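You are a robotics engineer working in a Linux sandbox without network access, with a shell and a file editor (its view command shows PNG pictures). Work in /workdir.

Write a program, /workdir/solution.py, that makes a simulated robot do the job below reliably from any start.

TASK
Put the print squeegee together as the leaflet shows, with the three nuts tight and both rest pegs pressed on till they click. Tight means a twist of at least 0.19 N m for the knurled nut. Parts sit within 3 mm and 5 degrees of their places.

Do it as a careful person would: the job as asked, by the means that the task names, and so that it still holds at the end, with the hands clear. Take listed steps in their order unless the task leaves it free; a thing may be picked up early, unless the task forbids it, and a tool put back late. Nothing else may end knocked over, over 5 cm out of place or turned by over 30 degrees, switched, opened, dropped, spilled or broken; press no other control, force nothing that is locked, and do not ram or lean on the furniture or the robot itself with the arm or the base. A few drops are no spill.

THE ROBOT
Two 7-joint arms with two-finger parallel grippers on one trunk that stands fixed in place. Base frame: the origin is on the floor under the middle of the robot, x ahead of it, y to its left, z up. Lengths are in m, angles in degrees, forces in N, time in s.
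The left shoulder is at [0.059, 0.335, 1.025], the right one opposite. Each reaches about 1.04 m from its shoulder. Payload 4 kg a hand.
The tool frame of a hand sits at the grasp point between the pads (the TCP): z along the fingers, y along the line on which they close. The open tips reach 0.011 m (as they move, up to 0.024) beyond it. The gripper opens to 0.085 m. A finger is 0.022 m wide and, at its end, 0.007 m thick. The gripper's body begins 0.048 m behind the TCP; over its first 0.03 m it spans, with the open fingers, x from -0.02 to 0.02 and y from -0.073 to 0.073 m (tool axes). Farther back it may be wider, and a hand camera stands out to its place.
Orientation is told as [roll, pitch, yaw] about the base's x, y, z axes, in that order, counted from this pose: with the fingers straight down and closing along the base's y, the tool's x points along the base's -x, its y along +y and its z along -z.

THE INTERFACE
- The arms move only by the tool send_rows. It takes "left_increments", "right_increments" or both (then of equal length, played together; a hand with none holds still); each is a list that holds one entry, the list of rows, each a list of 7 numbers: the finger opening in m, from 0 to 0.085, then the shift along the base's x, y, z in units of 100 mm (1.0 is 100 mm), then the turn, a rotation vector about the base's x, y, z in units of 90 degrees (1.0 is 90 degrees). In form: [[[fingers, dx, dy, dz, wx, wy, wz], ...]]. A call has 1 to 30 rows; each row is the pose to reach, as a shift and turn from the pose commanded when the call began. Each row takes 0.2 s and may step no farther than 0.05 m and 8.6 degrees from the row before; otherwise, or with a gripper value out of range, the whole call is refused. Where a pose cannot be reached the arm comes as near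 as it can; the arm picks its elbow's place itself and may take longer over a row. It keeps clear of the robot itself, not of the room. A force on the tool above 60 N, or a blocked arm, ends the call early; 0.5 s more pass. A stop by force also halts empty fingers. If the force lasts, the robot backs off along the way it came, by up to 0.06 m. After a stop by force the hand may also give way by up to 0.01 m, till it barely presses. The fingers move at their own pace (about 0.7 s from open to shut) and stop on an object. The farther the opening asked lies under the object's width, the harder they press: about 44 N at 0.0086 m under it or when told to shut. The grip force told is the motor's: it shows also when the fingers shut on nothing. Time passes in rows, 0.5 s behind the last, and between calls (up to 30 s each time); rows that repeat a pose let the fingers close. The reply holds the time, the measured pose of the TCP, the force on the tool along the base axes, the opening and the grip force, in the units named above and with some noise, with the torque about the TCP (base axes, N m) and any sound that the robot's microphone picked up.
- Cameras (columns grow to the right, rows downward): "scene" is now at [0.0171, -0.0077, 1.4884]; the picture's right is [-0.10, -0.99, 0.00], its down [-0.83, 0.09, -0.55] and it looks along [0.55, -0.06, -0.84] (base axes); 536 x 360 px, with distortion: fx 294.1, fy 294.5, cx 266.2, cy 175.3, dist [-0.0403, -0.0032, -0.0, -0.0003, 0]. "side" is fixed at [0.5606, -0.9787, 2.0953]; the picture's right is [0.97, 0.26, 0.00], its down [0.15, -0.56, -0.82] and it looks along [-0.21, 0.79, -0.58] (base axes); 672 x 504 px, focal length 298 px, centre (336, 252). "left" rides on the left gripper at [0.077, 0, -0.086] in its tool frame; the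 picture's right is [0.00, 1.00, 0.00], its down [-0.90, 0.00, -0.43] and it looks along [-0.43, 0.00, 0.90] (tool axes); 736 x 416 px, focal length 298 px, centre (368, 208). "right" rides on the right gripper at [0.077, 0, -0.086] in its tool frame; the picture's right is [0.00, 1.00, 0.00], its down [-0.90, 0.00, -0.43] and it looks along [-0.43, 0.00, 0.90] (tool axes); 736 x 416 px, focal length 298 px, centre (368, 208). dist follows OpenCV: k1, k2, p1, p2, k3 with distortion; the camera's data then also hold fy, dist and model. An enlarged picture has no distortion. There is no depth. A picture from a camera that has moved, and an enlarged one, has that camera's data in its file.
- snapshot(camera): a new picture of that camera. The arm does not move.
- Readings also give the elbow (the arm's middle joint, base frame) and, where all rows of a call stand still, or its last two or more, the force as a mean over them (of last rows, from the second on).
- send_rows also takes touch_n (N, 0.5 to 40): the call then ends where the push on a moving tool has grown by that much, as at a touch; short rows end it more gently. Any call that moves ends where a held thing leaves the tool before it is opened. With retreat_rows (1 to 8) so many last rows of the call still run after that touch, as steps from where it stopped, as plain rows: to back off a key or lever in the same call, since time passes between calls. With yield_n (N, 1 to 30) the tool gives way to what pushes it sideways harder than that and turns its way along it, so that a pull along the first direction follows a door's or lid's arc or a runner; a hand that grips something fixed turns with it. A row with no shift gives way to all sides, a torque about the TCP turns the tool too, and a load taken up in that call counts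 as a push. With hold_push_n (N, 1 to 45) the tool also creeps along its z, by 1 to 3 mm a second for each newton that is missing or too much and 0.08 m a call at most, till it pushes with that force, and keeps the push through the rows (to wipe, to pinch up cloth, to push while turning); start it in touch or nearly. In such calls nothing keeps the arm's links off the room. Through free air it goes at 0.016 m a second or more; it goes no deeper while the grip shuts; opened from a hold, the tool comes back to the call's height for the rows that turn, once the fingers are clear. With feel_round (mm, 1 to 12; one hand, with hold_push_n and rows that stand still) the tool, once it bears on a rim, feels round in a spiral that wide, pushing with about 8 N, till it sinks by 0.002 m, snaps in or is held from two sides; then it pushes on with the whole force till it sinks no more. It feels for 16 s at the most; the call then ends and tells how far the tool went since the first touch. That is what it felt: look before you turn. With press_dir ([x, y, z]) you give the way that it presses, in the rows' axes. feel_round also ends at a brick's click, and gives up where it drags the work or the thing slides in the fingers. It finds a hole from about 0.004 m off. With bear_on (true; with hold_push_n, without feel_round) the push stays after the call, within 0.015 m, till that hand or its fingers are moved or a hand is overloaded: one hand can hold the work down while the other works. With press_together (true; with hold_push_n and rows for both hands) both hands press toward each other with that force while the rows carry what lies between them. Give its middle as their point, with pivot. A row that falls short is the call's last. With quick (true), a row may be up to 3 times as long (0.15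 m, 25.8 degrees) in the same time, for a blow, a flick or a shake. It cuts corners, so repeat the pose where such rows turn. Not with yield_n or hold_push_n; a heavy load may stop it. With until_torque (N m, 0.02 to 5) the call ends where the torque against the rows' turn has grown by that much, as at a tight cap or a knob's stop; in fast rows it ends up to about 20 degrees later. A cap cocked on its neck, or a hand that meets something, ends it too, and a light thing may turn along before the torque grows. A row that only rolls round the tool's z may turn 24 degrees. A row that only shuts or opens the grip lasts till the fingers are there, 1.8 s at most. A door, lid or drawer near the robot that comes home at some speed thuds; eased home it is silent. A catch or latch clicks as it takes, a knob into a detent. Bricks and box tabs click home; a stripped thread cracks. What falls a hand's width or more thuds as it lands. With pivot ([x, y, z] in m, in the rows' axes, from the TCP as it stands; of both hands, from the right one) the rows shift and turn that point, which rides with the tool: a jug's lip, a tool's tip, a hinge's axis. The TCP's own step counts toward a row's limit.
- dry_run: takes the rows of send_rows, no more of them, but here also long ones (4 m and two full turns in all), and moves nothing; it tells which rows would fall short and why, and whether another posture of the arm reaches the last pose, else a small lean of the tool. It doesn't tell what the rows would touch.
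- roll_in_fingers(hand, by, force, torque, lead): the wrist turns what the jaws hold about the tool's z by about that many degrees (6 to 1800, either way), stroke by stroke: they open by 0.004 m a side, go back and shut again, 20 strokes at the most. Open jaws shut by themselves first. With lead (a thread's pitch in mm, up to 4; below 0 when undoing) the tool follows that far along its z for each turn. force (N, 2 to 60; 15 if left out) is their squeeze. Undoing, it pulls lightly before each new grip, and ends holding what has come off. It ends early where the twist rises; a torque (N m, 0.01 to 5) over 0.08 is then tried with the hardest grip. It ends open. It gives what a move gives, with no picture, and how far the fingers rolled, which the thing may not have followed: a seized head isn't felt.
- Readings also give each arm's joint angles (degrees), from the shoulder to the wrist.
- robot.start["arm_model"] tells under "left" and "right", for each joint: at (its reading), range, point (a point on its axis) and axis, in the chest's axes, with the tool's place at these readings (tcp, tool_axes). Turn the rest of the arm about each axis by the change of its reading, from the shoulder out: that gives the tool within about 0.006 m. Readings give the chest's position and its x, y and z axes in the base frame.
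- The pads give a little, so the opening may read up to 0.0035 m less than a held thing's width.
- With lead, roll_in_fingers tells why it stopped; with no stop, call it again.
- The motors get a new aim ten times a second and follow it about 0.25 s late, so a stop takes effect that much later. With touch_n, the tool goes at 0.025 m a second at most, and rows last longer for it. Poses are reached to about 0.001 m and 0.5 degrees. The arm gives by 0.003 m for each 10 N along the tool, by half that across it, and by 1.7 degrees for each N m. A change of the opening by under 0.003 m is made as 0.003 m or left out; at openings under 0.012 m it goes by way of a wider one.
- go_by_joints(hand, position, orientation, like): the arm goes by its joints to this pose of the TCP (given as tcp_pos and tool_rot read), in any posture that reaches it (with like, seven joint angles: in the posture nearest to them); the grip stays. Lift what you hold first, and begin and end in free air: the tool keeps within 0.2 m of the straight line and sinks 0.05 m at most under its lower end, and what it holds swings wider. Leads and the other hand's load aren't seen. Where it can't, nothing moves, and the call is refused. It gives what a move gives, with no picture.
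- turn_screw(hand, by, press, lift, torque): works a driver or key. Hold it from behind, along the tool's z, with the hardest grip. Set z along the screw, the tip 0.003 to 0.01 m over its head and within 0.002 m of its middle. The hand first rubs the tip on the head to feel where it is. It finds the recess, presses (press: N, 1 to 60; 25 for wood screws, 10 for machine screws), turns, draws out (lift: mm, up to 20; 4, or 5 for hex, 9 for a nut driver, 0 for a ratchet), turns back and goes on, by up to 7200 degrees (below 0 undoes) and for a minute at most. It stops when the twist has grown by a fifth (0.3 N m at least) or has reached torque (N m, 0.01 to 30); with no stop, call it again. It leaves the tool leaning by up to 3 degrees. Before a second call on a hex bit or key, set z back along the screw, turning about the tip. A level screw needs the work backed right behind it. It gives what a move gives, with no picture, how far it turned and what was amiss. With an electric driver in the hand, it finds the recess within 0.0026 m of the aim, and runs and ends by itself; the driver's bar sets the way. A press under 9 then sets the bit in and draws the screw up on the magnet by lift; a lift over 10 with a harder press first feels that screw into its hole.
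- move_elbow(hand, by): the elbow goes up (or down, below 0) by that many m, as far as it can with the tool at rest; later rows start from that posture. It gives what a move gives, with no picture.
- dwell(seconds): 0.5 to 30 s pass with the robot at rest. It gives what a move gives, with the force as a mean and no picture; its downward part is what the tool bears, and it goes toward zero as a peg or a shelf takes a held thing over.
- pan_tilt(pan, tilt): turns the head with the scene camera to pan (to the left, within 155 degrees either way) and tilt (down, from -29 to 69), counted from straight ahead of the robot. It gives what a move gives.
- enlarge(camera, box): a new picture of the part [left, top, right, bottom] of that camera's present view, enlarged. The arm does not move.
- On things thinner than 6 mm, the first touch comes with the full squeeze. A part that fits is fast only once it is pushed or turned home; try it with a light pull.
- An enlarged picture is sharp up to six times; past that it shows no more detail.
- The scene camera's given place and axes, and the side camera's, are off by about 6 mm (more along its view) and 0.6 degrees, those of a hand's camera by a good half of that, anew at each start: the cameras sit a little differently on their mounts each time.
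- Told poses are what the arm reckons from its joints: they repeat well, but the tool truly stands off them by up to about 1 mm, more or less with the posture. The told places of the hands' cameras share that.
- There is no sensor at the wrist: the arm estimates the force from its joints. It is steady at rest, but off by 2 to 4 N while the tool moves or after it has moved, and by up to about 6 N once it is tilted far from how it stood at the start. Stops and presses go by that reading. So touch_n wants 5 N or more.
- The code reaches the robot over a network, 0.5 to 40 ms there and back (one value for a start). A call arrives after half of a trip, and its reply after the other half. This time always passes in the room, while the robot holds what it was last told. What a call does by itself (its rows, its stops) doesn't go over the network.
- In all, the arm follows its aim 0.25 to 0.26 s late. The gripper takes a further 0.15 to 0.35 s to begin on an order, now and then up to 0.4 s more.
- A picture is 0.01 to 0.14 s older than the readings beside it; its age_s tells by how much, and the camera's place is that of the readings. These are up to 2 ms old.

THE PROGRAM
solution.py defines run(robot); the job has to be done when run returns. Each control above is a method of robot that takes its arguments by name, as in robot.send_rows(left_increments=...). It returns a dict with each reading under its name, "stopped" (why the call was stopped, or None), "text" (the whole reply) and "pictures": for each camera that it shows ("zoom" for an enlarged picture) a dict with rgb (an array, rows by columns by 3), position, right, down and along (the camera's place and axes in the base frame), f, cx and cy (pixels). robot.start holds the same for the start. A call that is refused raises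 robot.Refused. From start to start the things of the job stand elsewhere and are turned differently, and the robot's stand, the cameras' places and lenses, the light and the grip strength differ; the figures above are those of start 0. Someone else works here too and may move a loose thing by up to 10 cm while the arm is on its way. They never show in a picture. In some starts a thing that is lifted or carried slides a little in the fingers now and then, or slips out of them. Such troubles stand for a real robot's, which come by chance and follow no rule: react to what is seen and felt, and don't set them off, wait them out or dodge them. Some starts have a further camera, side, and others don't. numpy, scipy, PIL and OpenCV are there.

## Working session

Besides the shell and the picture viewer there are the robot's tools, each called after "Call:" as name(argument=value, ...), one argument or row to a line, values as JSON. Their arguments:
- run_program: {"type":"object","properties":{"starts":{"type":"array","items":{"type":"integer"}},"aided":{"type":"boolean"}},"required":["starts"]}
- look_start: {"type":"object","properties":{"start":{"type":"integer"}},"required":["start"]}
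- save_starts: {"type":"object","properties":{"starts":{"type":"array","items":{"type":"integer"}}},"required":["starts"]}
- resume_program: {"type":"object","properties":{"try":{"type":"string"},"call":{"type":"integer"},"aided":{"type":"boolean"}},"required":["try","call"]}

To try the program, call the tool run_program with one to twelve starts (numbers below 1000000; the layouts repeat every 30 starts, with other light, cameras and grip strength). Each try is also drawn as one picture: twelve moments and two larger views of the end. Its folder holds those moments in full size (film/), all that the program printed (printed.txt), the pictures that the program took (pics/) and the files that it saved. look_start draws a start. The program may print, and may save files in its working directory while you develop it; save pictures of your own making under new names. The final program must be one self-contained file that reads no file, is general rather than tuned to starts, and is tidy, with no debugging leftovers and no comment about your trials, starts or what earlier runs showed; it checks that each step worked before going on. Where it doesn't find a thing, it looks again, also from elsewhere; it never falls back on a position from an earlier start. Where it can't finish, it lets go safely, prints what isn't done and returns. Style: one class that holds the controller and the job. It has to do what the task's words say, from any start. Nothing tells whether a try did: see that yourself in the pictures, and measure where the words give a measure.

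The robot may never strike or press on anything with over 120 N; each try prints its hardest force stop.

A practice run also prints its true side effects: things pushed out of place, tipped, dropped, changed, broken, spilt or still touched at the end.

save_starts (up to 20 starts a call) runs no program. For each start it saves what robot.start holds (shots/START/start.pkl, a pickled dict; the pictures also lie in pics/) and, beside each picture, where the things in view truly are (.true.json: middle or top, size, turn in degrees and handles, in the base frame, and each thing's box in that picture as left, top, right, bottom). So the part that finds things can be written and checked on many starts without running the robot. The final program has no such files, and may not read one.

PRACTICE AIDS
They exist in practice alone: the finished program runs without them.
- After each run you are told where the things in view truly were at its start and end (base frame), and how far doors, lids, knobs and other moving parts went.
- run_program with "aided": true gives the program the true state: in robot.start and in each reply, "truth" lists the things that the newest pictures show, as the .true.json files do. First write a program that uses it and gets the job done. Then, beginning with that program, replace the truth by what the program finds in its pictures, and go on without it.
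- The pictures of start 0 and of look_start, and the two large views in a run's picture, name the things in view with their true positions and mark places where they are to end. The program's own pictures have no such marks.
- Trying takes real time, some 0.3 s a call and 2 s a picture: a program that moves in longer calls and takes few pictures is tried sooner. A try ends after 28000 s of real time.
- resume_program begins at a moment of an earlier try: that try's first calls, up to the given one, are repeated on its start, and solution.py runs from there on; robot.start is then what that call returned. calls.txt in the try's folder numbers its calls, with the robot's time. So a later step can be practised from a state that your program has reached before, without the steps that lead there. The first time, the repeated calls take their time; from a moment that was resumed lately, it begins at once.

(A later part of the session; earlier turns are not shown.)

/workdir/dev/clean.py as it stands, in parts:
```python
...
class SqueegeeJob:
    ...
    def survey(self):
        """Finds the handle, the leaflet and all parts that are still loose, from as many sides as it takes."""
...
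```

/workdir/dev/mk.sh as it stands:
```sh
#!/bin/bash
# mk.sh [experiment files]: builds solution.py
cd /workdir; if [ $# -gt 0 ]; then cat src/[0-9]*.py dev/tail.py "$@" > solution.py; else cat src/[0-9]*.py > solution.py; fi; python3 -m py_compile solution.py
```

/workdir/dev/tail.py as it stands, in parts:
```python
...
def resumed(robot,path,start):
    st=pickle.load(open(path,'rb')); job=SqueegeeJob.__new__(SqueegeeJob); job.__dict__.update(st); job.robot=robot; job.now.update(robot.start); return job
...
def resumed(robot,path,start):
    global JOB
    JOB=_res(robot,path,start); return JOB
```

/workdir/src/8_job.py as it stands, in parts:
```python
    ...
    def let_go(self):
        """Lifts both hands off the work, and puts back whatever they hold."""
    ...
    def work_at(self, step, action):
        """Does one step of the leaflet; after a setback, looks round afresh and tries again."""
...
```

```bash
cd /workdir && d=$(ls -d runs/*_start5 | tail -1); echo $d; grep -E 'DRAG|plan|inspect_handle' $d/out.txt | sed -E 's/change \[[^]]*\]//; s/ +/ /g' | cut -c1-110 | head -12; grep -n " 39[6-9].[0-9] s\| 40[0-3].[0-9] s" runs/054_start14/calls.txt | head -4; grep -A1 "DROP bar \[38" runs/054_start14/out.txt | cut -c1-40
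```

```text
runs/055_start5
 237.6 v02_inspect_handle.jpg match 0.94 at [577.51 -30.73 740.25 0. 0.05 -40.56]
 242.8 DRAG handle left [14.61 17.07 0. ] 0.05 [577.51 -30.73 740.25]
 288.5 v06_inspect_handle.jpg match 0.90 at [592.25 -16.01 740.84 0. 0.07 -41.2 ]
 293.8 plan rubber right [-10.58 -11. 15.41 0. 16. 0. ] 14.0
 314.6 v10_inspect_handle.jpg match 0.99 at [593.91 -15.91 740.42 -0. 0.04 -41.35]
 328.2 v13_inspect_handle.jpg match 1.00 at [594.02 -16. 739.8 -0. 0.05 -41.6 ]
 328.2 plan bar left [ 5. 0. 17.97 0. 0. 0. ] 14.0
 366.3 v17_inspect_handle.jpg match 0.89 at [593.77 -15.67 739.36 0. 0.01 -41.18]
 372.3 DRAG bar left [10.55 13.33 0. ] 3.89 [627.33 64.7 755.6 ]
 417.4 v20_inspect_handle.jpg match 0.92 at [593.83 -15.68 739.32 0. 0.01 -41.16]
 422.7 plan bar left [ 15. -0. 17.97 0. 0. 180. ] 14.0
 440.8 v24_inspect_handle.jpg match 0.95 at [595.38 -16.38 738.96 0. -0.01 -41.99]
225:225 396.4 s send_rows
226:226 398.5 s send_rows
227:227 399.8 s send_rows
228:228 403.4 s send_rows
 396.4 DROP bar [38, 58, 84, -2]
 399.8 SETBACK chaos ['fit_part', 'fit_p
```

```bash
cd /workdir && cat > dev/e16.py <<'E'

def run(robot):
    job=resumed(robot,'/workdir/runs/054_start14/step1.pkl',0); job.handled.add('bar'); job.rescues=0; job.drags=0
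    job.let_go(); job.survey(); job.work_at('bar',partial(job.fit_part,'bar')); job.let_go(); print(job.done)
E
dev/mk.sh dev/e16.py
```

```text
(no output)
```

Call:
resume_program(
  try="054_start14",
  call=227,
)

```text
start 14: the program ran to its end; ended at 552 s after 77 calls; force stops 0; side effects: none; picture: runs/056_start14/film.png
truly, at the start (base frame, m): squeegee handle middle [0.582, 0.035, 0.757], turned -44.0 degrees; squeegee rubber middle [0.502, -0.092, 0.756], turned -45.0 degrees; clamp bar middle [0.691, 0.048, 0.755], turned -42.0 degrees; knurled nut middle [0.471, -0.145, 0.747], turned 174.0 degrees; knurled nut middle [0.844, -0.111, 0.747], turned 75.0 degrees; knurled nut middle [0.764, -0.123, 0.747], turned 167.0 degrees; rest peg middle [0.44, 0.058, 0.749], turned -125.0 degrees; rest peg middle [0.562, -0.054, 0.749], turned 0.0 degrees; batten rest middle [0.502, -0.092, 0.746], turned -45.0 degrees; leaflet middle [0.814, 0.189, 0.873], turned -54.0 degrees; batten rest middle [0.691, 0.048, 0.746], turned -42.0 degrees; motor plug middle [0.689, -0.352, 0.746], turned 45.0 degrees; motor plug middle [0.733, -0.308, 0.746], turned 45.0 degrees; motor plug middle [0.777, -0.265, 0.746], turned 45.0 degrees; motor plug middle [0.737, -0.356, 0.746], turned 45.0 degrees; motor plug middle [0.78, -0.312, 0.746], turned 45.0 degrees
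truly, at the end (base frame, m): squeegee handle middle [0.577, 0.027, 0.757], turned -46.0 degrees; squeegee rubber middle [0.555, 0.005, 0.752], turned -46.0 degrees; clamp bar middle [0.562, 0.013, 0.76], turned -46.0 degrees; knurled nut middle [0.471, -0.145, 0.747], turned 174.0 degrees; knurled nut middle [0.844, -0.111, 0.747], turned 75.0 degrees; knurled nut middle [0.764, -0.123, 0.747], turned 167.0 degrees; rest peg middle [0.372, 0.06, 0.752], turned -31.0 degrees; rest peg middle [0.456, 0.167, 0.749], turned -96.0 degrees; wired breadboard middle [0.71, 0.69, 0.91], turned -33.0 degrees; motor plug middle [0.689, -0.352, 0.746], turned 45.0 degrees; motor plug middle [0.737, -0.356, 0.746], turned 45.0 degrees; motor plug middle [0.733, -0.308, 0.746], turned 45.0 degrees; wire reel middle [0.838, 0.606, 0.914], turned -45.0 degrees
Setback: the fingers had no room round the bar
Setback: the bar slipped out of the fingers
{'rubber', 'bar'}
```

```bash
cd /workdir && d=$(ls -d runs/*_start14 | tail -1); echo $d; grep -E 'DRAG|plan' $d/out.txt | sed -E 's/change \[[^]]*\]//; s/ +/ /g' | cut -c1-110 | head -8
```

```text
runs/056_start14
 420.2 DRAG handle left [-7.46 -7.57 -0. ] 0.02 [567.59 20.42 739.86]
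 474.6 plan bar left [-15. 0. 19.57 0. 0. 0. ] 14.0
 511.1 plan bar left [ 15. -0. 19.57 0. 0. 180. ] 14.0
```

```bash
cd /workdir && python3 dev/strip.py && cp dev/clean.py solution.py && python3 -m py_compile solution.py && md5sum solution.py && grep -n "note(\|NOTE\|pickle\|open(\|traceback\|pinches\|self.lifts\|draw_handle_near\|drag_clear" solution.py; sed -n '/def drag_handle_from/,/def lay_plate/p;/def gap_to_handle/,/def move_handle/p;/def fit_part/,/def run(self)/p' solution.py; cd /tmp/dry && python3 - <<'E'
import runpy,pickle,ast
src=open('/workdir/solution.py').read(); tree=ast.parse(src)
cls=[n for n in tree.body if isinstance(n,ast.ClassDef)]
defined={n.name for n in cls[0].body if isinstance(n,ast.FunctionDef)}
attrs=[n for n in ast.walk(cls[0]) if isinstance(n,ast.Attribute) and isinstance(n.value,ast.Name) and n.value.id=='self']
stored={n.attr for n in attrs if isinstance(n.ctx,ast.Store)}; used={n.attr for n in attrs if isinstance(n.ctx,ast.Load)}
print('classes',len(cls),'undefined',used-defined-stored,'unused',defined-used)
class Robot:
    start=pickle.load(open('/workdir/shots/1/start.pkl','rb'))
    def __getattr__(s,n):
        def f(**a): raise SystemExit('first call: '+n)
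        return f
runpy.run_path('/workdir/solution.py')['run'](Robot())
E
cd /workdir; ls runs | sed 's/.*_start//' | sort -nu | tr '\n' ' '
```

```text
1962 lines False False
75cd5e49cbab37b9adf3892288dc313e  solution.py
    def drag_handle_from(self, name):
        """Draws the handle away from a plate that lies flat close beside it. Tells whether the plate lies so."""
        handle, body = self.parts["handle"], place(self.parts[name], self.skin(self.plate_box(name), 12))
        gap = self.clearance(body, self.as_obstacles(handle, self.handle_boxes()))
        if gap > FINGER_ROOM - 4 or body[:, 2].max() > self.table + PLATES[name].thick + 5:
            return False
        side = np.sign(TUBE_Y[0] - place(inverse(handle), body.mean(0))[1])
        spots = place(handle, [(x, np.mean(TUBE_Y), TUBE_TOP) for x in (0, -15, 15)])
        self.rescues += 1
        self.drag("handle", spots, side * handle[:3, 1] * max(FINGER_ROOM - gap, 10))
        return True

    def free_plate(self, name):
        """Makes room for the fingers round a plate; drags it if there is no better means, or if that has failed."""
        self.unreached.clear()
        if self.rescues > self.drags or not (self.drag_handle_from(name) or self.tip_onto_rest(name)):
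            self.drag_plate(name)

    def lay_plate(self, name, hand, grip, spare, seat):
    def gap_to_handle(self, name):
        footprint = self.as_obstacles(self.parts["handle"], [FOOTPRINT])
        return self.clearance(place(self.parts[name], self.skin(self.plate_box(name), 12)), footprint)

    def move_handle(self):
    def fit_part(self, step):
        if all(self.gap_to_handle(name) > 12 for name in self.handled.intersection(self.loose(*PLATES))):
            if self.reach_needed(self.parts["handle"]) > EASY_REACH or not self.has_headroom(self.parts["handle"]):
                self.move_handle()
        for name in self.in_the_way(self.parts["handle"]) if step == "rubber" else ():
            self.shift(name)
        if step in PLATES:
            self.fit_plate(step)
        else:
            {"nut": self.fit_nut, "peg": self.fit_peg}[step[0]](step[1])

    def run(self):
classes 1 undefined set() unused {'run', '__init__'}
0 1 2 3 4 5 6 7 8 9 10 11 12 13 14 15 16 17 18 19 20 21 22 23 24 25 26 27 28 29 32 35 38 46 47 49 60 61 63 64 66 67 68 69 70 71 72 73 first call: send_rows
```

Call:
run_program(
  starts=[90,93,96,99,102,105,108,111,114,117],
)

```text
start 90: the program ran to its end; ended at 1467 s after 588 calls; force stops 0; side effects: none; picture: runs/057_start90/film.png
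truly, at the start (base frame, m): squeegee handle middle [0.66, -0.077, 0.757], turned -44.0 degrees; squeegee rubber middle [0.524, -0.142, 0.756], turned -43.0 degrees; clamp bar middle [0.668, 0.048, 0.755], turned -38.0 degrees; knurled nut middle [0.646, -0.25, 0.747], turned 61.0 degrees; knurled nut middle [0.643, -0.168, 0.747], turned 134.0 degrees; knurled nut middle [0.815, -0.095, 0.747], turned 164.0 degrees; rest peg middle [0.442, 0.127, 0.749], turned 90.0 degrees; rest peg middle [0.544, 0.028, 0.749], turned -83.0 degrees; batten rest middle [0.524, -0.142, 0.746], turned -43.0 degrees; batten rest middle [0.668, 0.048, 0.746], turned -38.0 degrees; motor plug middle [0.725, -0.388, 0.746], turned 45.0 degrees; motor plug middle [0.768, -0.344, 0.746], turned 45.0 degrees; leaflet middle [0.87, 0.133, 0.873], turned -31.0 degrees; motor plug middle [0.772, -0.391, 0.746], turned 45.0 degrees; motor plug middle [0.812, -0.3, 0.746], turned 45.0 degrees; motor plug middle [0.816, -0.347, 0.746], turned 45.0 degrees
truly, at the end (base frame, m): squeegee handle middle [0.657, -0.082, 0.757], turned -44.0 degrees; squeegee rubber middle [0.636, -0.105, 0.752], turned -44.0 degrees; clamp bar middle [0.643, -0.097, 0.76], turned -44.0 degrees; knurled nut middle [0.643, -0.097, 0.771], turned -4.0 degrees; knurled nut middle [0.578, -0.034, 0.771], turned 132.0 degrees; knurled nut middle [0.707, -0.159, 0.771], turned 79.0 degrees; rest peg middle [0.637, -0.038, 0.776], turned 17.0 degrees; rest peg middle [0.701, -0.1, 0.776], turned -140.0 degrees; wired breadboard middle [0.746, 0.654, 0.91], turned -33.0 degrees; motor plug middle [0.725, -0.388, 0.746], turned 45.0 degrees; wire reel middle [0.693, 0.792, 0.914], turned -45.0 degrees; batten rest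 middle [0.523, -0.143, 0.746], turned -43.0 degrees; motor plug middle [0.772, -0.391, 0.746], turned 45.0 degrees; motor plug middle [0.768, -0.344, 0.746], turned 45.0 degrees
Setback: the bar sticks on the studs
Setback: the nut 3 is not where it was seen
Setback: the peg is not home
The squeegee is put together.

start 93: the program ran to its end; ended at 1303 s after 504 calls; force stops 0; side effects: none; picture: runs/057_start93/film.png
truly, at the start (base frame, m): squeegee handle middle [0.553, 0.036, 0.757], turned 143.0 degrees; squeegee rubber middle [0.529, -0.105, 0.756], turned -47.0 degrees; clamp bar middle [0.655, 0.079, 0.755], turned -48.0 degrees; knurled nut middle [0.696, -0.169, 0.747], turned 144.0 degrees; knurled nut middle [0.639, -0.243, 0.747], turned -154.0 degrees; knurled nut middle [0.709, -0.116, 0.747], turned -102.0 degrees; rest peg middle [0.303, 0.019, 0.749], turned 115.0 degrees; rest peg middle [0.453, 0.209, 0.749], turned 158.0 degrees; batten rest middle [0.529, -0.105, 0.746], turned -47.0 degrees; leaflet middle [0.761, 0.209, 0.873], turned -38.0 degrees; batten rest middle [0.655, 0.079, 0.746], turned -48.0 degrees; motor plug middle [0.689, -0.352, 0.746], turned 45.0 degrees; motor plug middle [0.733, -0.308, 0.746], turned 45.0 degrees; motor plug middle [0.737, -0.356, 0.746], turned 45.0 degrees; motor plug middle [0.777, -0.265, 0.746], turned 45.0 degrees; motor plug middle [0.78, -0.312, 0.746], turned 45.0 degrees
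truly, at the end (base frame, m): squeegee handle middle [0.551, 0.032, 0.757], turned 142.0 degrees; squeegee rubber middle [0.571, 0.057, 0.752], turned 142.0 degrees; clamp bar middle [0.563, 0.049, 0.76], turned -38.0 degrees; knurled nut middle [0.493, 0.104, 0.771], turned 149.0 degrees; knurled nut middle [0.635, -0.007, 0.771], turned 151.0 degrees; knurled nut middle [0.564, 0.048, 0.771], turned -90.0 degrees; rest peg middle [0.576, -0.009, 0.776], turned -74.0 degrees; rest peg middle [0.505, 0.046, 0.776], turned -27.0 degrees; wired breadboard middle [0.71, 0.69, 0.91], turned -33.0 degrees; motor plug middle [0.689, -0.352, 0.746], turned 45.0 degrees; motor plug middle [0.737, -0.356, 0.746], turned 45.0 degrees; motor plug middle [0.733, -0.308, 0.746], turned 45.0 degrees; wire reel middle [0.838, 0.606, 0.914], turned -45.0 degrees
Setback: the nut 3 slipped out of the fingers
The squeegee is put together.

start 96: the program ran to its end; ended at 1896 s after 816 calls; force stops 0; side effects: none; picture: runs/057_start96/film.png
truly, at the start (base frame, m): squeegee handle middle [0.631, -0.084, 0.757], turned -46.0 degrees; squeegee rubber middle [0.523, -0.202, 0.756], turned -54.0 degrees; clamp bar middle [0.692, -0.022, 0.755], turned -36.0 degrees; knurled nut middle [0.528, 0.053, 0.747], turned -170.0 degrees; knurled nut middle [0.821, -0.185, 0.747], turned 56.0 degrees; knurled nut middle [0.78, -0.251, 0.747], turned 3.0 degrees; rest peg middle [0.5, -0.058, 0.749], turned -21.0 degrees; rest peg middle [0.438, 0.095, 0.749], turned -33.0 degrees; batten rest middle [0.523, -0.202, 0.746], turned -54.0 degrees; motor plug middle [0.689, -0.423, 0.746], turned 45.0 degrees; motor plug middle [0.733, -0.379, 0.746],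 turned 45.0 degrees; motor plug middle [0.737, -0.426, 0.746], turned 45.0 degrees; motor plug middle [0.777, -0.335, 0.746], turned 45.0 degrees; batten rest middle [0.692, -0.022, 0.746], turned -36.0 degrees; motor plug middle [0.78, -0.383, 0.746], turned 45.0 degrees
truly, at the end (base frame, m): squeegee handle middle [0.612, -0.101, 0.757], turned -36.0 degrees; squeegee rubber middle [0.593, -0.127, 0.752], turned -36.0 degrees; clamp bar middle [0.599, -0.118, 0.76], turned -35.0 degrees; knurled nut middle [0.526, -0.066, 0.771], turned 145.0 degrees; knurled nut middle [0.673, -0.171, 0.771], turned -57.0 degrees; knurled nut middle [0.6, -0.118, 0.771], turned -8.0 degrees; rest peg middle [0.585, -0.061, 0.776], turned -92.0 degrees; rest peg middle [0.438, 0.095, 0.749], turned -33.0 degrees; wired breadboard middle [0.71, 0.619, 0.91], turned -33.0 degrees; wire reel middle [0.657, 0.757, 0.914], turned -45.0 degrees; motor plug middle [0.689, -0.423, 0.746], turned 45.0 degrees; batten rest middle [0.523, -0.202, 0.746], turned -53.0 degrees; motor plug middle [0.737, -0.426, 0.746], turned 45.0 degrees; motor plug middle [0.733, -0.379, 0.746], turned 45.0 degrees; wire reel middle [0.838, 0.536, 0.914], turned -45.0 degrees; motor plug middle [0.78, -0.383, 0.746], turned 45.0 degrees
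Setback: the right camera's views of the rubber do not agree
Setback: the right camera's views of the rubber do not agree
Setback: the rubber does not go over the studs
Setback: the nut 1 is not where it was seen
Setback: the peg is not home
Setback: the peg is not home
Setback: the peg is not home
Setback: the peg is not home
Setback: the peg is not home
Setback: the peg is not home
Setback: the peg is not home
Setback: the peg is not home
Setback: the peg is not home
Setback: the peg is not home
Setback: the peg is not home
Setback: the peg is not home
Not done: peg at -45 mm, peg at +45 mm

start 99: the program ran to its end; ended at 1341 s after 540 calls; force stops 0; side effects: none; picture: runs/057_start99/film.png
truly, at the start (base frame, m): squeegee handle middle [0.622, 0.074, 0.757], turned -44.0 degrees; squeegee rubber middle [0.485, -0.012, 0.756], turned -47.0 degrees; clamp bar middle [0.756, 0.092, 0.755], turned -46.0 degrees; knurled nut middle [0.78, -0.096, 0.747], turned -168.0 degrees; knurled nut middle [0.643, -0.203, 0.747], turned 132.0 degrees; knurled nut middle [0.687, -0.144, 0.747], turned 89.0 degrees; rest peg middle [0.624, -0.069, 0.749], turned -131.0 degrees; rest peg middle [0.596, 0.239, 0.749], turned -125.0 degrees; batten rest middle [0.485, -0.012, 0.746], turned -47.0 degrees; leaflet middle [0.83, 0.25, 0.873], turned -47.0 degrees; motor plug middle [0.725, -0.317, 0.746], turned 45.0 degrees; batten rest middle [0.756, 0.092, 0.746], turned -46.0 degrees; motor plug middle [0.768, -0.273, 0.746], turned 45.0 degrees; motor plug middle [0.772, -0.32, 0.746], turned 45.0 degrees; motor plug middle [0.812, -0.229, 0.746], turned 45.0 degrees; motor plug middle [0.816, -0.277, 0.746], turned 45.0 degrees
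truly, at the end (base frame, m): squeegee handle middle [0.62, 0.076, 0.757], turned -45.0 degrees; squeegee rubber middle [0.597, 0.053, 0.752], turned -45.0 degrees; clamp bar middle [0.605, 0.061, 0.76], turned -45.0 degrees; knurled nut middle [0.669, -0.003, 0.771], turned 117.0 degrees; knurled nut middle [0.605, 0.061, 0.771], turned 70.0 degrees; knurled nut middle [0.541, 0.125, 0.771], turned 87.0 degrees; rest peg middle [0.664, 0.056, 0.776], turned 6.0 degrees; rest peg middle [0.6, 0.12, 0.776], turned 86.0 degrees; wired breadboard middle [0.746, 0.725, 0.91], turned -33.0 degrees; motor plug middle [0.725, -0.317, 0.746], turned 45.0 degrees
The squeegee is put together.

start 102: the program ran to its end; ended at 1252 s after 484 calls; force stops 0; side effects: none; picture: runs/057_start102/film.png
truly, at the start (base frame, m): squeegee handle middle [0.64, 0.02, 0.757], turned -38.0 degrees; squeegee rubber middle [0.525, -0.02, 0.756], turned -43.0 degrees; clamp bar middle [0.672, 0.163, 0.755], turned -60.0 degrees; knurled nut middle [0.828, -0.028, 0.747], turned 6.0 degrees; knurled nut middle [0.531, -0.153, 0.747], turned 10.0 degrees; knurled nut middle [0.704, -0.183, 0.747], turned 13.0 degrees; rest peg middle [0.463, 0.172, 0.749], turned -129.0 degrees; rest peg middle [0.387, 0.104, 0.749], turned -113.0 degrees; batten rest middle [0.525, -0.02, 0.746], turned -43.0 degrees; motor plug middle [0.724, -0.317, 0.746], turned 45.0 degrees; motor plug middle [0.768, -0.273, 0.746], turned 45.0 degrees; batten rest middle [0.672, 0.163, 0.746], turned -60.0 degrees; motor plug middle [0.772, -0.321, 0.746], turned 45.0 degrees; motor plug middle [0.812, -0.229, 0.746], turned 45.0 degrees; motor plug middle [0.816, -0.277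, 0.746], turned 45.0 degrees; leaflet middle [0.82, 0.261, 0.873], turned -42.0 degrees
truly, at the end (base frame, m): squeegee handle middle [0.633, 0.023, 0.757], turned -38.0 degrees; squeegee rubber middle [0.613, -0.002, 0.752], turned -37.0 degrees; clamp bar middle [0.62, 0.006, 0.76], turned -37.0 degrees; knurled nut middle [0.692, -0.049, 0.771], turned -79.0 degrees; knurled nut middle [0.549, 0.062, 0.771], turned -64.0 degrees; knurled nut middle [0.62, 0.006, 0.771], turned -50.0 degrees; rest peg middle [0.679, 0.009, 0.776], turned -29.0 degrees; rest peg middle [0.608, 0.064, 0.776], turned -8.0 degrees; wired breadboard middle [0.746, 0.725, 0.91], turned -33.0 degrees; motor plug middle [0.724, -0.317, 0.746], turned 45.0 degrees
The squeegee is put together.

start 105: the program ran to its end; ended at 1379 s after 546 calls; force stops 0; side effects: none; picture: runs/057_start105/film.png
truly, at the start (base frame, m): squeegee handle middle [0.664, 0.014, 0.757], turned -35.0 degrees; squeegee rubber middle [0.573, -0.092, 0.756], turned -45.0 degrees; clamp bar middle [0.738, 0.083, 0.755], turned -49.0 degrees; knurled nut middle [0.791, -0.151, 0.747], turned -139.0 degrees; knurled nut middle [0.736, -0.29, 0.747], turned -47.0 degrees; knurled nut middle [0.761, -0.22, 0.747], turned -167.0 degrees; rest peg middle [0.498, 0.058, 0.749], turned -18.0 degrees; rest peg middle [0.398, 0.059, 0.749], turned 19.0 degrees; batten rest middle [0.573, -0.092, 0.746], turned -45.0 degrees; batten rest middle [0.738, 0.083, 0.746], turned -49.0 degrees; motor plug middle [0.76, -0.352, 0.746], turned 45.0 degrees; leaflet middle [0.899, 0.201, 0.873], turned -46.0 degrees
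truly, at the end (base frame, m): squeegee handle middle [0.653, -0.031, 0.757], turned -47.0 degrees; squeegee rubber middle [0.63, -0.052, 0.752], turned -47.0 degrees; clamp bar middle [0.638, -0.045, 0.76], turned -47.0 degrees; knurled nut middle [0.576, 0.021, 0.771], turned 29.0 degrees; knurled nut middle [0.7, -0.111, 0.771], turned -114.0 degrees; knurled nut middle [0.638, -0.045, 0.771], turned 119.0 degrees; rest peg middle [0.696, -0.052, 0.776], turned -139.0 degrees; rest peg middle [0.635, 0.014, 0.776], turned 89.0 degrees; wired breadboard middle [0.781, 0.69, 0.91], turned -33.0 degrees; motor plug middle [0.76, -0.352, 0.746], turned 45.0 degrees
Setback: the left arm was stopped on its way: stopped in row 7 (left hand): the held thing left the tool; the commanded pose is now the measured one
Setback: the fingers had no room round the bar
Setback: the right arm was stopped on its way: stopped in row 10 (right hand): the held thing left the tool; the commanded pose is now the measured one
The squeegee is put together.

start 108: the program ran to its end; ended at 1292 s after 512 calls; force stops 0; side effects: none; picture: runs/057_start108/film.png
truly, at the start (base frame, m): squeegee handle middle [0.632, -0.08, 0.757], turned -47.0 degrees; squeegee rubber middle [0.48, -0.165, 0.756], turned -60.0 degrees; clamp bar middle [0.678, -0.005, 0.755], turned -47.0 degrees; knurled nut middle [0.638, -0.252, 0.747], turned 108.0 degrees; knurled nut middle [0.751, -0.247, 0.747], turned -34.0 degrees; knurled nut middle [0.66, -0.326, 0.747], turned 140.0 degrees; rest peg middle [0.347, -0.067, 0.749], turned -41.0 degrees; rest peg middle [0.554, -0.11, 0.749], turned -58.0 degrees; motor plug middle [0.689, -0.423, 0.746], turned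 45.0 degrees; batten rest middle [0.48, -0.165, 0.746], turned -60.0 degrees; motor plug middle [0.733, -0.379, 0.746], turned 45.0 degrees; motor plug middle [0.737, -0.426, 0.746], turned 45.0 degrees; motor plug middle [0.777, -0.335, 0.746], turned 45.0 degrees; motor plug middle [0.78, -0.383, 0.746], turned 45.0 degrees; batten rest middle [0.678, -0.005, 0.746], turned -47.0 degrees
truly, at the end (base frame, m): squeegee handle middle [0.631, -0.08, 0.757], turned -48.0 degrees; squeegee rubber middle [0.607, -0.101, 0.752], turned -48.0 degrees; clamp bar middle [0.615, -0.094, 0.76], turned -48.0 degrees; knurled nut middle [0.555, -0.026, 0.771], turned 102.0 degrees; knurled nut middle [0.675, -0.161, 0.771], turned 176.0 degrees; knurled nut middle [0.615, -0.094, 0.771], turned 56.0 degrees; rest peg middle [0.613, -0.035, 0.776], turned -85.0 degrees; rest peg middle [0.673, -0.102, 0.776], turned -141.0 degrees; wired breadboard middle [0.71, 0.619, 0.91], turned -33.0 degrees; wire reel middle [0.657, 0.757, 0.914], turned -45.0 degrees; motor plug middle [0.689, -0.423, 0.746], turned 45.0 degrees; motor plug middle [0.737, -0.426, 0.746], turned 45.0 degrees; batten rest middle [0.48, -0.165, 0.746], turned -60.0 degrees; motor plug middle [0.733, -0.379, 0.746], turned 45.0 degrees; wire reel middle [0.838, 0.536, 0.914], turned -45.0 degrees; motor plug middle [0.78, -0.383, 0.746], turned 45.0 degrees
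Setback: the peg 2 is not where it was seen
The squeegee is put together.

start 111: the program ran to its end; ended at 1327 s after 529 calls; force stops 0; side effects: none; picture: runs/057_start111/film.png
truly, at the start (base frame, m): squeegee handle middle [0.619, -0.063, 0.757], turned -47.0 degrees; squeegee rubber middle [0.56, -0.147, 0.756], turned -40.0 degrees; clamp bar middle [0.733, -0.039, 0.755], turned -43.0 degrees; knurled nut middle [0.772, -0.269, 0.747], turned 85.0 degrees; knurled nut middle [0.774, -0.173, 0.747], turned -165.0 degrees; knurled nut middle [0.72, -0.208, 0.747], turned 172.0 degrees; rest peg middle [0.531, -0.206, 0.749], turned -35.0 degrees; rest peg middle [0.524, 0.09, 0.749], turned -12.0 degrees; batten rest middle [0.56, -0.147, 0.746], turned -40.0 degrees; motor plug middle [0.76, -0.423, 0.746], turned 45.0 degrees; motor plug middle [0.804, -0.379, 0.746], turned 45.0 degrees; motor plug middle [0.807, -0.426, 0.746], turned 45.0 degrees; motor plug middle [0.848, -0.335, 0.746], turned 45.0 degrees; motor plug middle [0.851, -0.383, 0.746], turned 45.0 degrees; batten rest middle [0.733, -0.039, 0.746], turned -43.0 degrees
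truly, at the end (base frame, m): squeegee handle middle [0.619, -0.066, 0.757], turned -47.0 degrees; squeegee rubber middle [0.595, -0.088, 0.752], turned -47.0 degrees; clamp bar middle [0.604, -0.081, 0.76], turned -47.0 degrees; knurled nut middle [0.603, -0.081, 0.771], turned 49.0 degrees; knurled nut middle [0.665, -0.147, 0.771], turned 141.0 degrees; knurled nut middle [0.542, -0.015, 0.771], turned -158.0 degrees; rest peg middle [0.6, -0.022, 0.776], turned -90.0 degrees; rest peg middle [0.662, -0.088, 0.776], turned -116.0 degrees; wired breadboard middle [0.781, 0.619, 0.91], turned -33.0 degrees; wire reel middle [0.728, 0.757, 0.914], turned -45.0 degrees; motor plug middle [0.76, -0.423, 0.746], turned 45.0 degrees; batten rest middle [0.559, -0.147, 0.746], turned -40.0 degrees
Setback: the nut 1 is not where it was seen
The squeegee is put together.

start 114: the program ran to its end; ended at 1693 s after 721 calls; force stops 0; side effects: none; picture: runs/057_start114/film.png
truly, at the start (base frame, m): squeegee handle middle [0.56, -0.078, 0.757], turned -49.0 degrees; squeegee rubber middle [0.466, -0.169, 0.756], turned -49.0 degrees; clamp bar middle [0.627, -0.022, 0.755], turned -49.0 degrees; knurled nut middle [0.83, -0.11, 0.747], turned -36.0 degrees; knurled nut middle [0.598, -0.287, 0.747], turned 9.0 degrees; knurled nut middle [0.805, -0.163, 0.747], turned -173.0 degrees; rest peg middle [0.623, 0.064, 0.749], turned -94.0 degrees; rest peg middle [0.465, 0.12, 0.749], turned -161.0 degrees; batten rest middle [0.466, -0.169, 0.746], turned -49.0 degrees; batten rest middle [0.627, -0.022, 0.746], turned -49.0 degrees; leaflet middle [0.833, 0.133, 0.873], turned -37.0 degrees; motor plug middle [0.689, -0.423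, 0.746], turned 45.0 degrees; motor plug middle [0.733, -0.379, 0.746], turned 45.0 degrees; motor plug middle [0.777, -0.335, 0.746], turned 45.0 degrees; motor plug middle [0.737, -0.426, 0.746], turned 45.0 degrees; motor plug middle [0.78, -0.383, 0.746], turned 45.0 degrees
truly, at the end (base frame, m): squeegee handle middle [0.541, -0.094, 0.757], turned -41.0 degrees; squeegee rubber middle [0.521, -0.118, 0.752], turned -40.0 degrees; clamp bar middle [0.527, -0.11, 0.76], turned -41.0 degrees; knurled nut middle [0.596, -0.168, 0.771], turned -64.0 degrees; knurled nut middle [0.459, -0.051, 0.771], turned 11.0 degrees; knurled nut middle [0.528, -0.11, 0.771], turned 171.0 degrees; rest peg middle [0.627, 0.064, 0.749], turned -9.0 degrees; rest peg middle [0.518, -0.052, 0.776], turned -50.0 degrees; wired breadboard middle [0.71, 0.619, 0.91], turned -33.0 degrees; wire reel middle [0.657, 0.757, 0.914], turned -45.0 degrees; motor plug middle [0.689, -0.423, 0.746], turned 45.0 degrees; batten rest middle [0.474, -0.207, 0.746], turned -44.0 degrees; motor plug middle [0.737, -0.426, 0.746], turned 45.0 degrees; motor plug middle [0.733, -0.379, 0.746], turned 45.0 degrees; wire reel middle [0.838, 0.536, 0.914], turned -45.0 degrees; motor plug middle [0.78, -0.383, 0.746], turned 45.0 degrees
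Setback: the left arm was stopped on its way: stopped in row 4 (left hand): the held thing left the tool; the commanded pose is now the measured one
Setback: the fingers missed the rubber
Setback: the fingers missed the bar
Setback: the right arm was stopped on its way: stopped in row 4 (right hand): the held thing left the tool; the commanded pose is now the measured one
Setback: the peg is not home
Setback: the peg is not home
Setback: the peg is not home
Setback: the peg is not home
Setback: the peg is not home
Setback: the peg is not home
Setback: the peg is not home
Setback: the peg is not home
Setback: the peg is not home
Setback: the peg is not home
Setback: the peg is not home
Setback: the peg is not home
Not done: peg at -45 mm, peg at +45 mm

start 117: the program ran to its end; ended at 1338 s after 500 calls; force stops 0; side effects: none; picture: runs/057_start117/film.png
truly, at the start (base frame, m): squeegee handle middle [0.616, -0.096, 0.757], turned -33.0 degrees; squeegee rubber middle [0.528, -0.178, 0.756], turned -49.0 degrees; clamp bar middle [0.689, 0.0, 0.755], turned -47.0 degrees; knurled nut middle [0.901, -0.134, 0.747], turned 49.0 degrees; knurled nut middle [0.688, -0.279, 0.747], turned 17.0 degrees; knurled nut middle [0.475, -0.224, 0.747], turned -118.0 degrees; rest peg middle [0.519, 0.123, 0.749], turned 52.0 degrees; rest peg middle [0.563, 0.104, 0.749], turned 113.0 degrees; leaflet middle [0.786, 0.152, 0.873], turned -34.0 degrees; batten rest middle [0.528, -0.178, 0.746], turned -49.0 degrees; batten rest middle [0.689, 0.0, 0.746], turned -47.0 degrees
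truly, at the end (base frame, m): squeegee handle middle [0.616, -0.097, 0.757], turned -33.0 degrees; squeegee rubber middle [0.598, -0.124, 0.752], turned -33.0 degrees; clamp bar middle [0.604, -0.115, 0.76], turned -33.0 degrees; knurled nut middle [0.68, -0.164, 0.771], turned -41.0 degrees; knurled nut middle [0.604, -0.115, 0.771], turned -44.0 degrees; knurled nut middle [0.529, -0.066, 0.771], turned 178.0 degrees; rest peg middle [0.587, -0.059, 0.776], turned 159.0 degrees; rest peg middle [0.663, -0.108, 0.776], turned 59.0 degrees; wired breadboard middle [0.711, 0.619, 0.91], turned -33.0 degrees; wire reel middle [0.658, 0.757, 0.914], turned -45.0 degrees; motor plug middle [0.689, -0.423, 0.746], turned 45.0 degrees; motor plug middle [0.736, -0.427, 0.746], turned 45.0 degrees; batten rest middle [0.527, -0.179, 0.746], turned -49.0 degrees; motor plug middle [0.733, -0.379, 0.746], turned 45.0 degrees; wire reel middle [0.838, 0.535, 0.914], turned -45.0 degrees; motor plug middle [0.78, -0.383, 0.746], turned 45.0 degrees
The squeegee is put together.
```

```bash
cd /workdir && ls && ls src dev && wc -l src/*.py solution.py && cat src/7_fit.py
```

```text
__pycache__
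dev
pics
runs
shots
solution.py
src
src_042
src_ctx3
src_ctx4
start0
dev:
ba1.py
base.py
chaos.py
clean.py
clean_042.py
e1.py
e10.py
e11.py
e12.py
e13.py
e14.py
e15.py
e16.py
e17.py
e18.py
e2.py
e3.py
e4.py
e5.py
e6.py
e7.py
e8.py
e9.py
ev.sh
full.py
gauge.py
geo1.py
geo2.py
geo3.py
geo4.py
log.sh
mk.sh
mont.py
off.py
p1.py
p2.py
p3.py
p4.py
p5.py
p6.py
p7.py
path.py
rep.sh
strip.py
sub.py
t1.py
t2.py
t3.py
t4.py
t40.py
t41.py
t42.py
t43.py
t5.py
t6.py
t7.py
t8.py
t9.py
tail.py

src:
0_head.py
1_motion.py
2_vision.py
3_plan.py
4_find.py
5_handle.py
6_round.py
7_fit.py
8_job.py
   150 src/0_head.py
   187 src/1_motion.py
   271 src/2_vision.py
   162 src/3_plan.py
   297 src/4_find.py
   353 src/5_handle.py
   241 src/6_round.py
   207 src/7_fit.py
   131 src/8_job.py
  1962 solution.py
  3961 total
    # ---------------------------------------------------------------- the nuts and pegs

    def upright_pose(self, hand, point, roll):
        """The hand's pose, straight down with its TCP over a point, at about this roll of the wrist."""
        poses = [stance(point, yaw) for yaw in range(-180, 180, 15)]
        return min(poses, key=lambda pose: abs(self.arm_shape(hand, pose)[2] - roll))

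    def post_effort(self, hand, x, y):
        return self.effort(hand, self.upright_pose(hand, place(self.parts["handle"], (x, y, PIN_TOP)), 0))

    def bring_over(self, hand, x, y, top, roll):
        """Brings the held nut or peg just above a stud or pin. Returns the TCP's height over the part's foot."""
        held = self.held[hand]
        yaw = heading(self.upright_pose(hand, place(self.parts["handle"], (x, y, 55)), roll))

        def over(gap):
            tool = stance(place(self.parts["handle"], (x, y, top + gap)), yaw)
            return tool @ frame(-held.pose[:3, 3])

        focus = corners((x - 9, x + 9), (y - 9, y + 9), (TUBE_TOP, top))
        self.inspect(hand, "handle", over(0), focus=focus)
        view = self.look_past(hand, place(self.parts["handle"], focus))
        outline = partial(self.post_outline, x, y, TUBE_TOP, top, spacing=0.35)
        found, match = self.fit([view], outline, self.parts["handle"], (1, 1, 0, 0, 0, 0), (1.2, 0.8, 0.5))
        self.note("inspect", "handle", match, view, found, self.parts["handle"])
        if match > 0.6:
            self.parts["handle"] = found
        self.travel(hand, over(10))
        self.measure_hold(hand)
        self.require(lean(stance((0, 0, 0), 0) @ held.pose) < 5 and norm(held.pose[:2, 3]) < 4,
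                     f"the {held.name} sits askew in the fingers")
        self.settle(hand, over(5))
        self.note("aim", difference(self.pose(hand), over(5)), "hold", held.pose[:3, 3], np.array(self.arm_shape(hand, self.pose(hand))), self.now[hand + "_joint angles"])
        return held.pose[2, 3]

    def arm_gap(self, poses):
        """The least distance between the middles of the two arms, with the hands at these poses."""
        left, right = (np.vstack([np.linspace(start, end, 8) for start, end in itertools.pairwise(
            (*self.arm_joints(hand, poses[hand]), place(poses[hand], (0, 0, -200))))]) for hand in HANDS)
        return norm(left[:, None] - right, axis=2).min()

    def plan_hold(self, worker, holder, x):
        """Cost and pose of the hand that bears on the handle, clear of the arm that turns the nut on this stud."""
        handle, body = self.parts["handle"], self.hand_points(0)
        swept = self.as_obstacles(handle @ frame((x, 0, SEATS["nut"])), self.part_boxes("turning hand"))
        turning, options = stance(place(handle, (x, 0, 55)), 0), []
        spots, tilts = [spot for spot in (-112, -80, 10, 80, 112) if abs(spot - x) > 90], (24, 32, 40, 46)
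        for spot, aside, tilt, spin in itertools.product(spots, range(-60, 61, 30), tilts, range(0, 360, 30)):
            pose = frame(yaw=heading(handle) + aside, tilt=tilt * np.sign(spot - x)) @ stance((0, 0, 0), spin)
            tips = place(pose, corners((-FINGER_WIDTH / 2, FINGER_WIDTH / 2), (-7, 7), [self.tip_reach(0)]))
            pose[:3, 3] = place(handle, (spot, 36, TUBE_TOP)) - tips[tips[:, 2] < tips[:, 2].min() + 0.1].mean(0)
            if self.effort(holder, pose) < np.inf:
                gap = self.arm_gap({worker: turning, holder: pose})
                room = min(self.clearance(place(pose, body), swept), gap - 160, 55)
                options.append((self.effort(holder, pose) - room + tilt / 5 + (spin % 90 > 0) * 2, room, pose))
        for cost, room, pose in sorted(options, key=lambda option: option[0]):
            if room > 20 and self.room_at(raised(pose, 6), 0) > 4:
                return cost, pose
        return np.inf, None

    def plan_nut(self, x):
        """The hand that turns the nut on this stud, and the one that holds the handle meanwhile."""
        def cost(hands):
            grips = (self.upright_grip(hands[0], name) for name in self.loose("nut"))
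            fetches = ("nut", x) in self.fitted or any(grip is not None for grip in grips)
            return self.post_effort(hands[0], x, 0) + self.plan_hold(*hands, x)[0] + 15 * (not fetches)

        least, hands = min((cost(hands), hands) for hands in (HANDS, HANDS[::-1]))
        self.require(least < np.inf, "the hands have no room at the stud")
        return hands

    def height_on_post(self, hand, kind, x, y, near):
        """How far above its seat the nut or peg on this post sits."""
        focus = corners((x - 16, x + 16), (y - 16, y + 16), (SEATS[kind], SEATS[kind] + 28))
        self.jaws[hand] = WIDE_OPEN
        self.inspect(hand, "handle", near, focus=focus)
        handle, outline = self.parts["handle"], self.outline_of(kind)
        view = self.look(hand, place(handle, focus))
        seats = [handle @ frame((x, y, SEATS[kind] + height)) for height in (0, 3, 6, 9)]
        found, match = max((self.fit([view], outline, seat, (0.3, 0.3, 3, 0, 0, 0)) for seat in seats),
                           key=lambda fit: fit[1])
        self.note("inspect", kind, match, view, found, seats[0])
        if match < 0.6:
            self.fitted.remove((kind, x))
            raise RuntimeError(f"the {kind} did not stay on")
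        return found[2, 3] - seats[0][2, 3]

    def hold_handle(self, worker, holder, x):
        _, pose = self.plan_hold(worker, holder, x)
        self.require(pose is not None, "no hand can hold the handle")
        self.parts["turning hand"] = self.parts["handle"] @ frame((x, 0, SEATS["nut"]))
        gap = self.touch_down(holder, pose)
        self.note("hold at", gap, self.arm_gap({h: self.pose(h) for h in HANDS}), np.array(self.arm_shape(holder, self.pose(holder))))
        self.require(abs(gap) < 4.5, "the fingers did not find the handle's top")
        self.send(holder, [((0, 0, 0), (0, 0, 0))] * 5, hold_push_n=12, press_dir=[0, 0, -1], bear_on=True)

    def roll(self, hand, by, **options):
        """Turns the nut between the fingers. Returns how far they rolled, or None if they were stopped."""
        reply = self.ask("roll_in_fingers", hand=hand, by=by, lead=PITCH, **options)
        self.note("roll", by, options, R(reply, hand), self.now[hand + "_joint angles"])
        self.jaws[hand] = self.opening(hand)
        return None if reply["stopped"] else reply.get("fingers rolled", 0)

    def run_down(self, hand, height):
        """Turns a nut that is this far above the bar till it gets hard to turn."""
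        left = 360 * (height / PITCH + 2.5)
        while left > 30:
            rolled = self.roll(hand, int(min(left, 1080)), torque=TIGHT_TORQUE)
            if rolled is None:
                break
            left -= max(rolled, 120)

    def wring(self, hand, tool, torque):
        """One slow stroke with the hardest grip on a seated nut. Tells whether the twist rose to that torque."""
        self.settle(hand, tool)
        self.set_jaws(hand, 0)
        steps = [((0, 0, 0), (0, 0, -2.5 * i)) for i in range(1, 25)]
        stopped = self.send(hand, steps, until_torque=torque)["stopped"]
        self.note("wring", torque, (stopped or "-")[:18], self.opening(hand), self.now[hand + "_torque"], self.now.get("heard"))
        self.set_jaws(hand, self.width_of("nut") + ROUND_SPARE)
        return "torque" in (stopped or "")

    def tighten(self, hand, tool):
        """Brings a seated nut to the tight torque, and on toward the firm one as far as the pads hold."""
        if not any(self.wring(hand, tool, TIGHT_TORQUE) for _ in range(5)):
            return False
        for _ in range(3):
            self.wring(hand, tool, FIRM_TORQUE)
        return True

    def start_nut(self, hand, x):
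        """Sets a nut on the stud and gives it the first turn."""
        name = self.take_upright(hand, "nut")
        for _ in range(3):
            on_stud = self.bring_over(hand, x, 0, STUD_TOP, 100) + self.parts["handle"][2, 3] + STUD_TOP
            gap = self.lower_to(hand, on_stud - 8, 6, 1) - 8
            self.note("on stud", gap, self.now[hand + "_ft_force"])
            self.check_hold(hand)
            if abs(gap) < 3:
                self.held[hand] = None
                del self.parts[name]
                self.fitted.add(("nut", x))
                self.roll(hand, 360)
                self.lift(hand, 30)
                self.unwind(hand)
                return
            self.lift(hand, 20)
        raise RuntimeError("the nut does not find the stud")

    def fit_nut(self, x):
        worker, holder = self.plan_nut(x)
        if ("nut", x) not in self.fitted:
            self.start_nut(worker, x)
        self.use(worker)

        def round_nut(height):
            top = place(self.parts["handle"], (x, 0, SEATS["nut"] + height + SHAPES["nut"][-1][1]))
            return self.grip("nut", top, heading(self.upright_pose(worker, top, 100)), 0, STANDING_GRIP["nut"] - 1)

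        height = self.height_on_post(worker, "nut", x, 0, round_nut(5))
        tool = round_nut(max(height, 0))
        self.jaws[worker] = self.width_of("nut") + ROUND_SPARE
        self.travel(worker, raised(tool, 20))
        self.settle(worker, raised(tool, 20))
        self.require(self.lower_to(worker, tool[2, 3], pace=3) < 2, "the fingers met something over the nut")
        self.hold_handle(worker, holder, x)
        self.run_down(worker, height)
        tight = self.tighten(worker, round_nut(0))
        self.lift(holder, 30)
        self.lift(worker, 30)
        self.park(holder)
        del self.parts["turning hand"]
        self.unwind(worker)
        self.require(self.height_on_post(worker, "nut", x, 0, tool) < 2, "the nut is not down on the bar")
        self.require(tight, "the nut does not come tight")

    def push_peg(self, hand, x):
        """Slides a peg over the pin and pushes it down."""
        name = self.take_upright(hand, "peg")
        for _ in range(3):
            seated = self.bring_over(hand, x, PIN_Y, PIN_TOP, 0) + self.parts["handle"][2, 3] + SEATS["peg"]
            gap = self.lower_to(hand, seated - 4, 7, 1) - 4
            self.note("on pin", gap)
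            self.check_hold(hand)
            if -2.5 < gap < 7:
                reply = self.lift(hand, -gap - 6, 1, touch_n=24)
                self.note("pushed", self.pose(hand)[2, 3] - seated, self.now[hand + "_ft_force"], reply.get("heard"))
                self.lift(hand, 4)
                self.release(hand)
                del self.parts[name]
                self.fitted.add(("peg", x))
                return
            self.lift(hand, 20)
        raise RuntimeError("the peg does not find the pin")

    def fit_peg(self, x):
        pin = place(self.parts["handle"], (x, PIN_Y, PIN_TOP))
        hand = min(HANDS, key=lambda hand: (self.post_effort(hand, x, PIN_Y), norm(pin - self.shoulder[hand])))
        if ("peg", x) not in self.fitted:
            self.push_peg(hand, x)
        self.use(hand)
        top = (x, PIN_Y, SEATS["peg"] + SHAPES["peg"][-1][1])
        near = self.upright_pose(hand, place(self.parts["handle"], top), 0)
        self.height_on_post(hand, "peg", x, PIN_Y, near)
        gap = self.press_on(hand, place(self.parts["handle"], top), heading(near), [22, 38])
        self.require(abs(gap) < 2, "the peg is not home")
```

```bash
cd /workdir && ls runs/057_start96 && cat runs/057_start96/printed.txt && cat runs/057_start114/printed.txt && cat runs/057_start90/printed.txt
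```

```text
calls.txt
film
film.png
pics
printed.txt
solution.py
Setback: the right camera's views of the rubber do not agree
Setback: the right camera's views of the rubber do not agree
Setback: the rubber does not go over the studs
Setback: the nut 1 is not where it was seen
Setback: the peg is not home
Setback: the peg is not home
Setback: the peg is not home
Setback: the peg is not home
Setback: the peg is not home
Setback: the peg is not home
Setback: the peg is not home
Setback: the peg is not home
Setback: the peg is not home
Setback: the peg is not home
Setback: the peg is not home
Setback: the peg is not home
Not done: peg at -45 mm, peg at +45 mm
Setback: the left arm was stopped on its way: stopped in row 4 (left hand): the held thing left the tool; the commanded pose is now the measured one
Setback: the fingers missed the rubber
Setback: the fingers missed the bar
Setback: the right arm was stopped on its way: stopped in row 4 (right hand): the held thing left the tool; the commanded pose is now the measured one
Setback: the peg is not home
Setback: the peg is not home
Setback: the peg is not home
Setback: the peg is not home
Setback: the peg is not home
Setback: the peg is not home
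Setback: the peg is not home
Setback: the peg is not home
Setback: the peg is not home
Setback: the peg is not home
Setback: the peg is not home
Setback: the peg is not home
Not done: peg at -45 mm, peg at +45 mm
Setback: the bar sticks on the studs
Setback: the nut 3 is not where it was seen
Setback: the peg is not home
The squeegee is put together.
```

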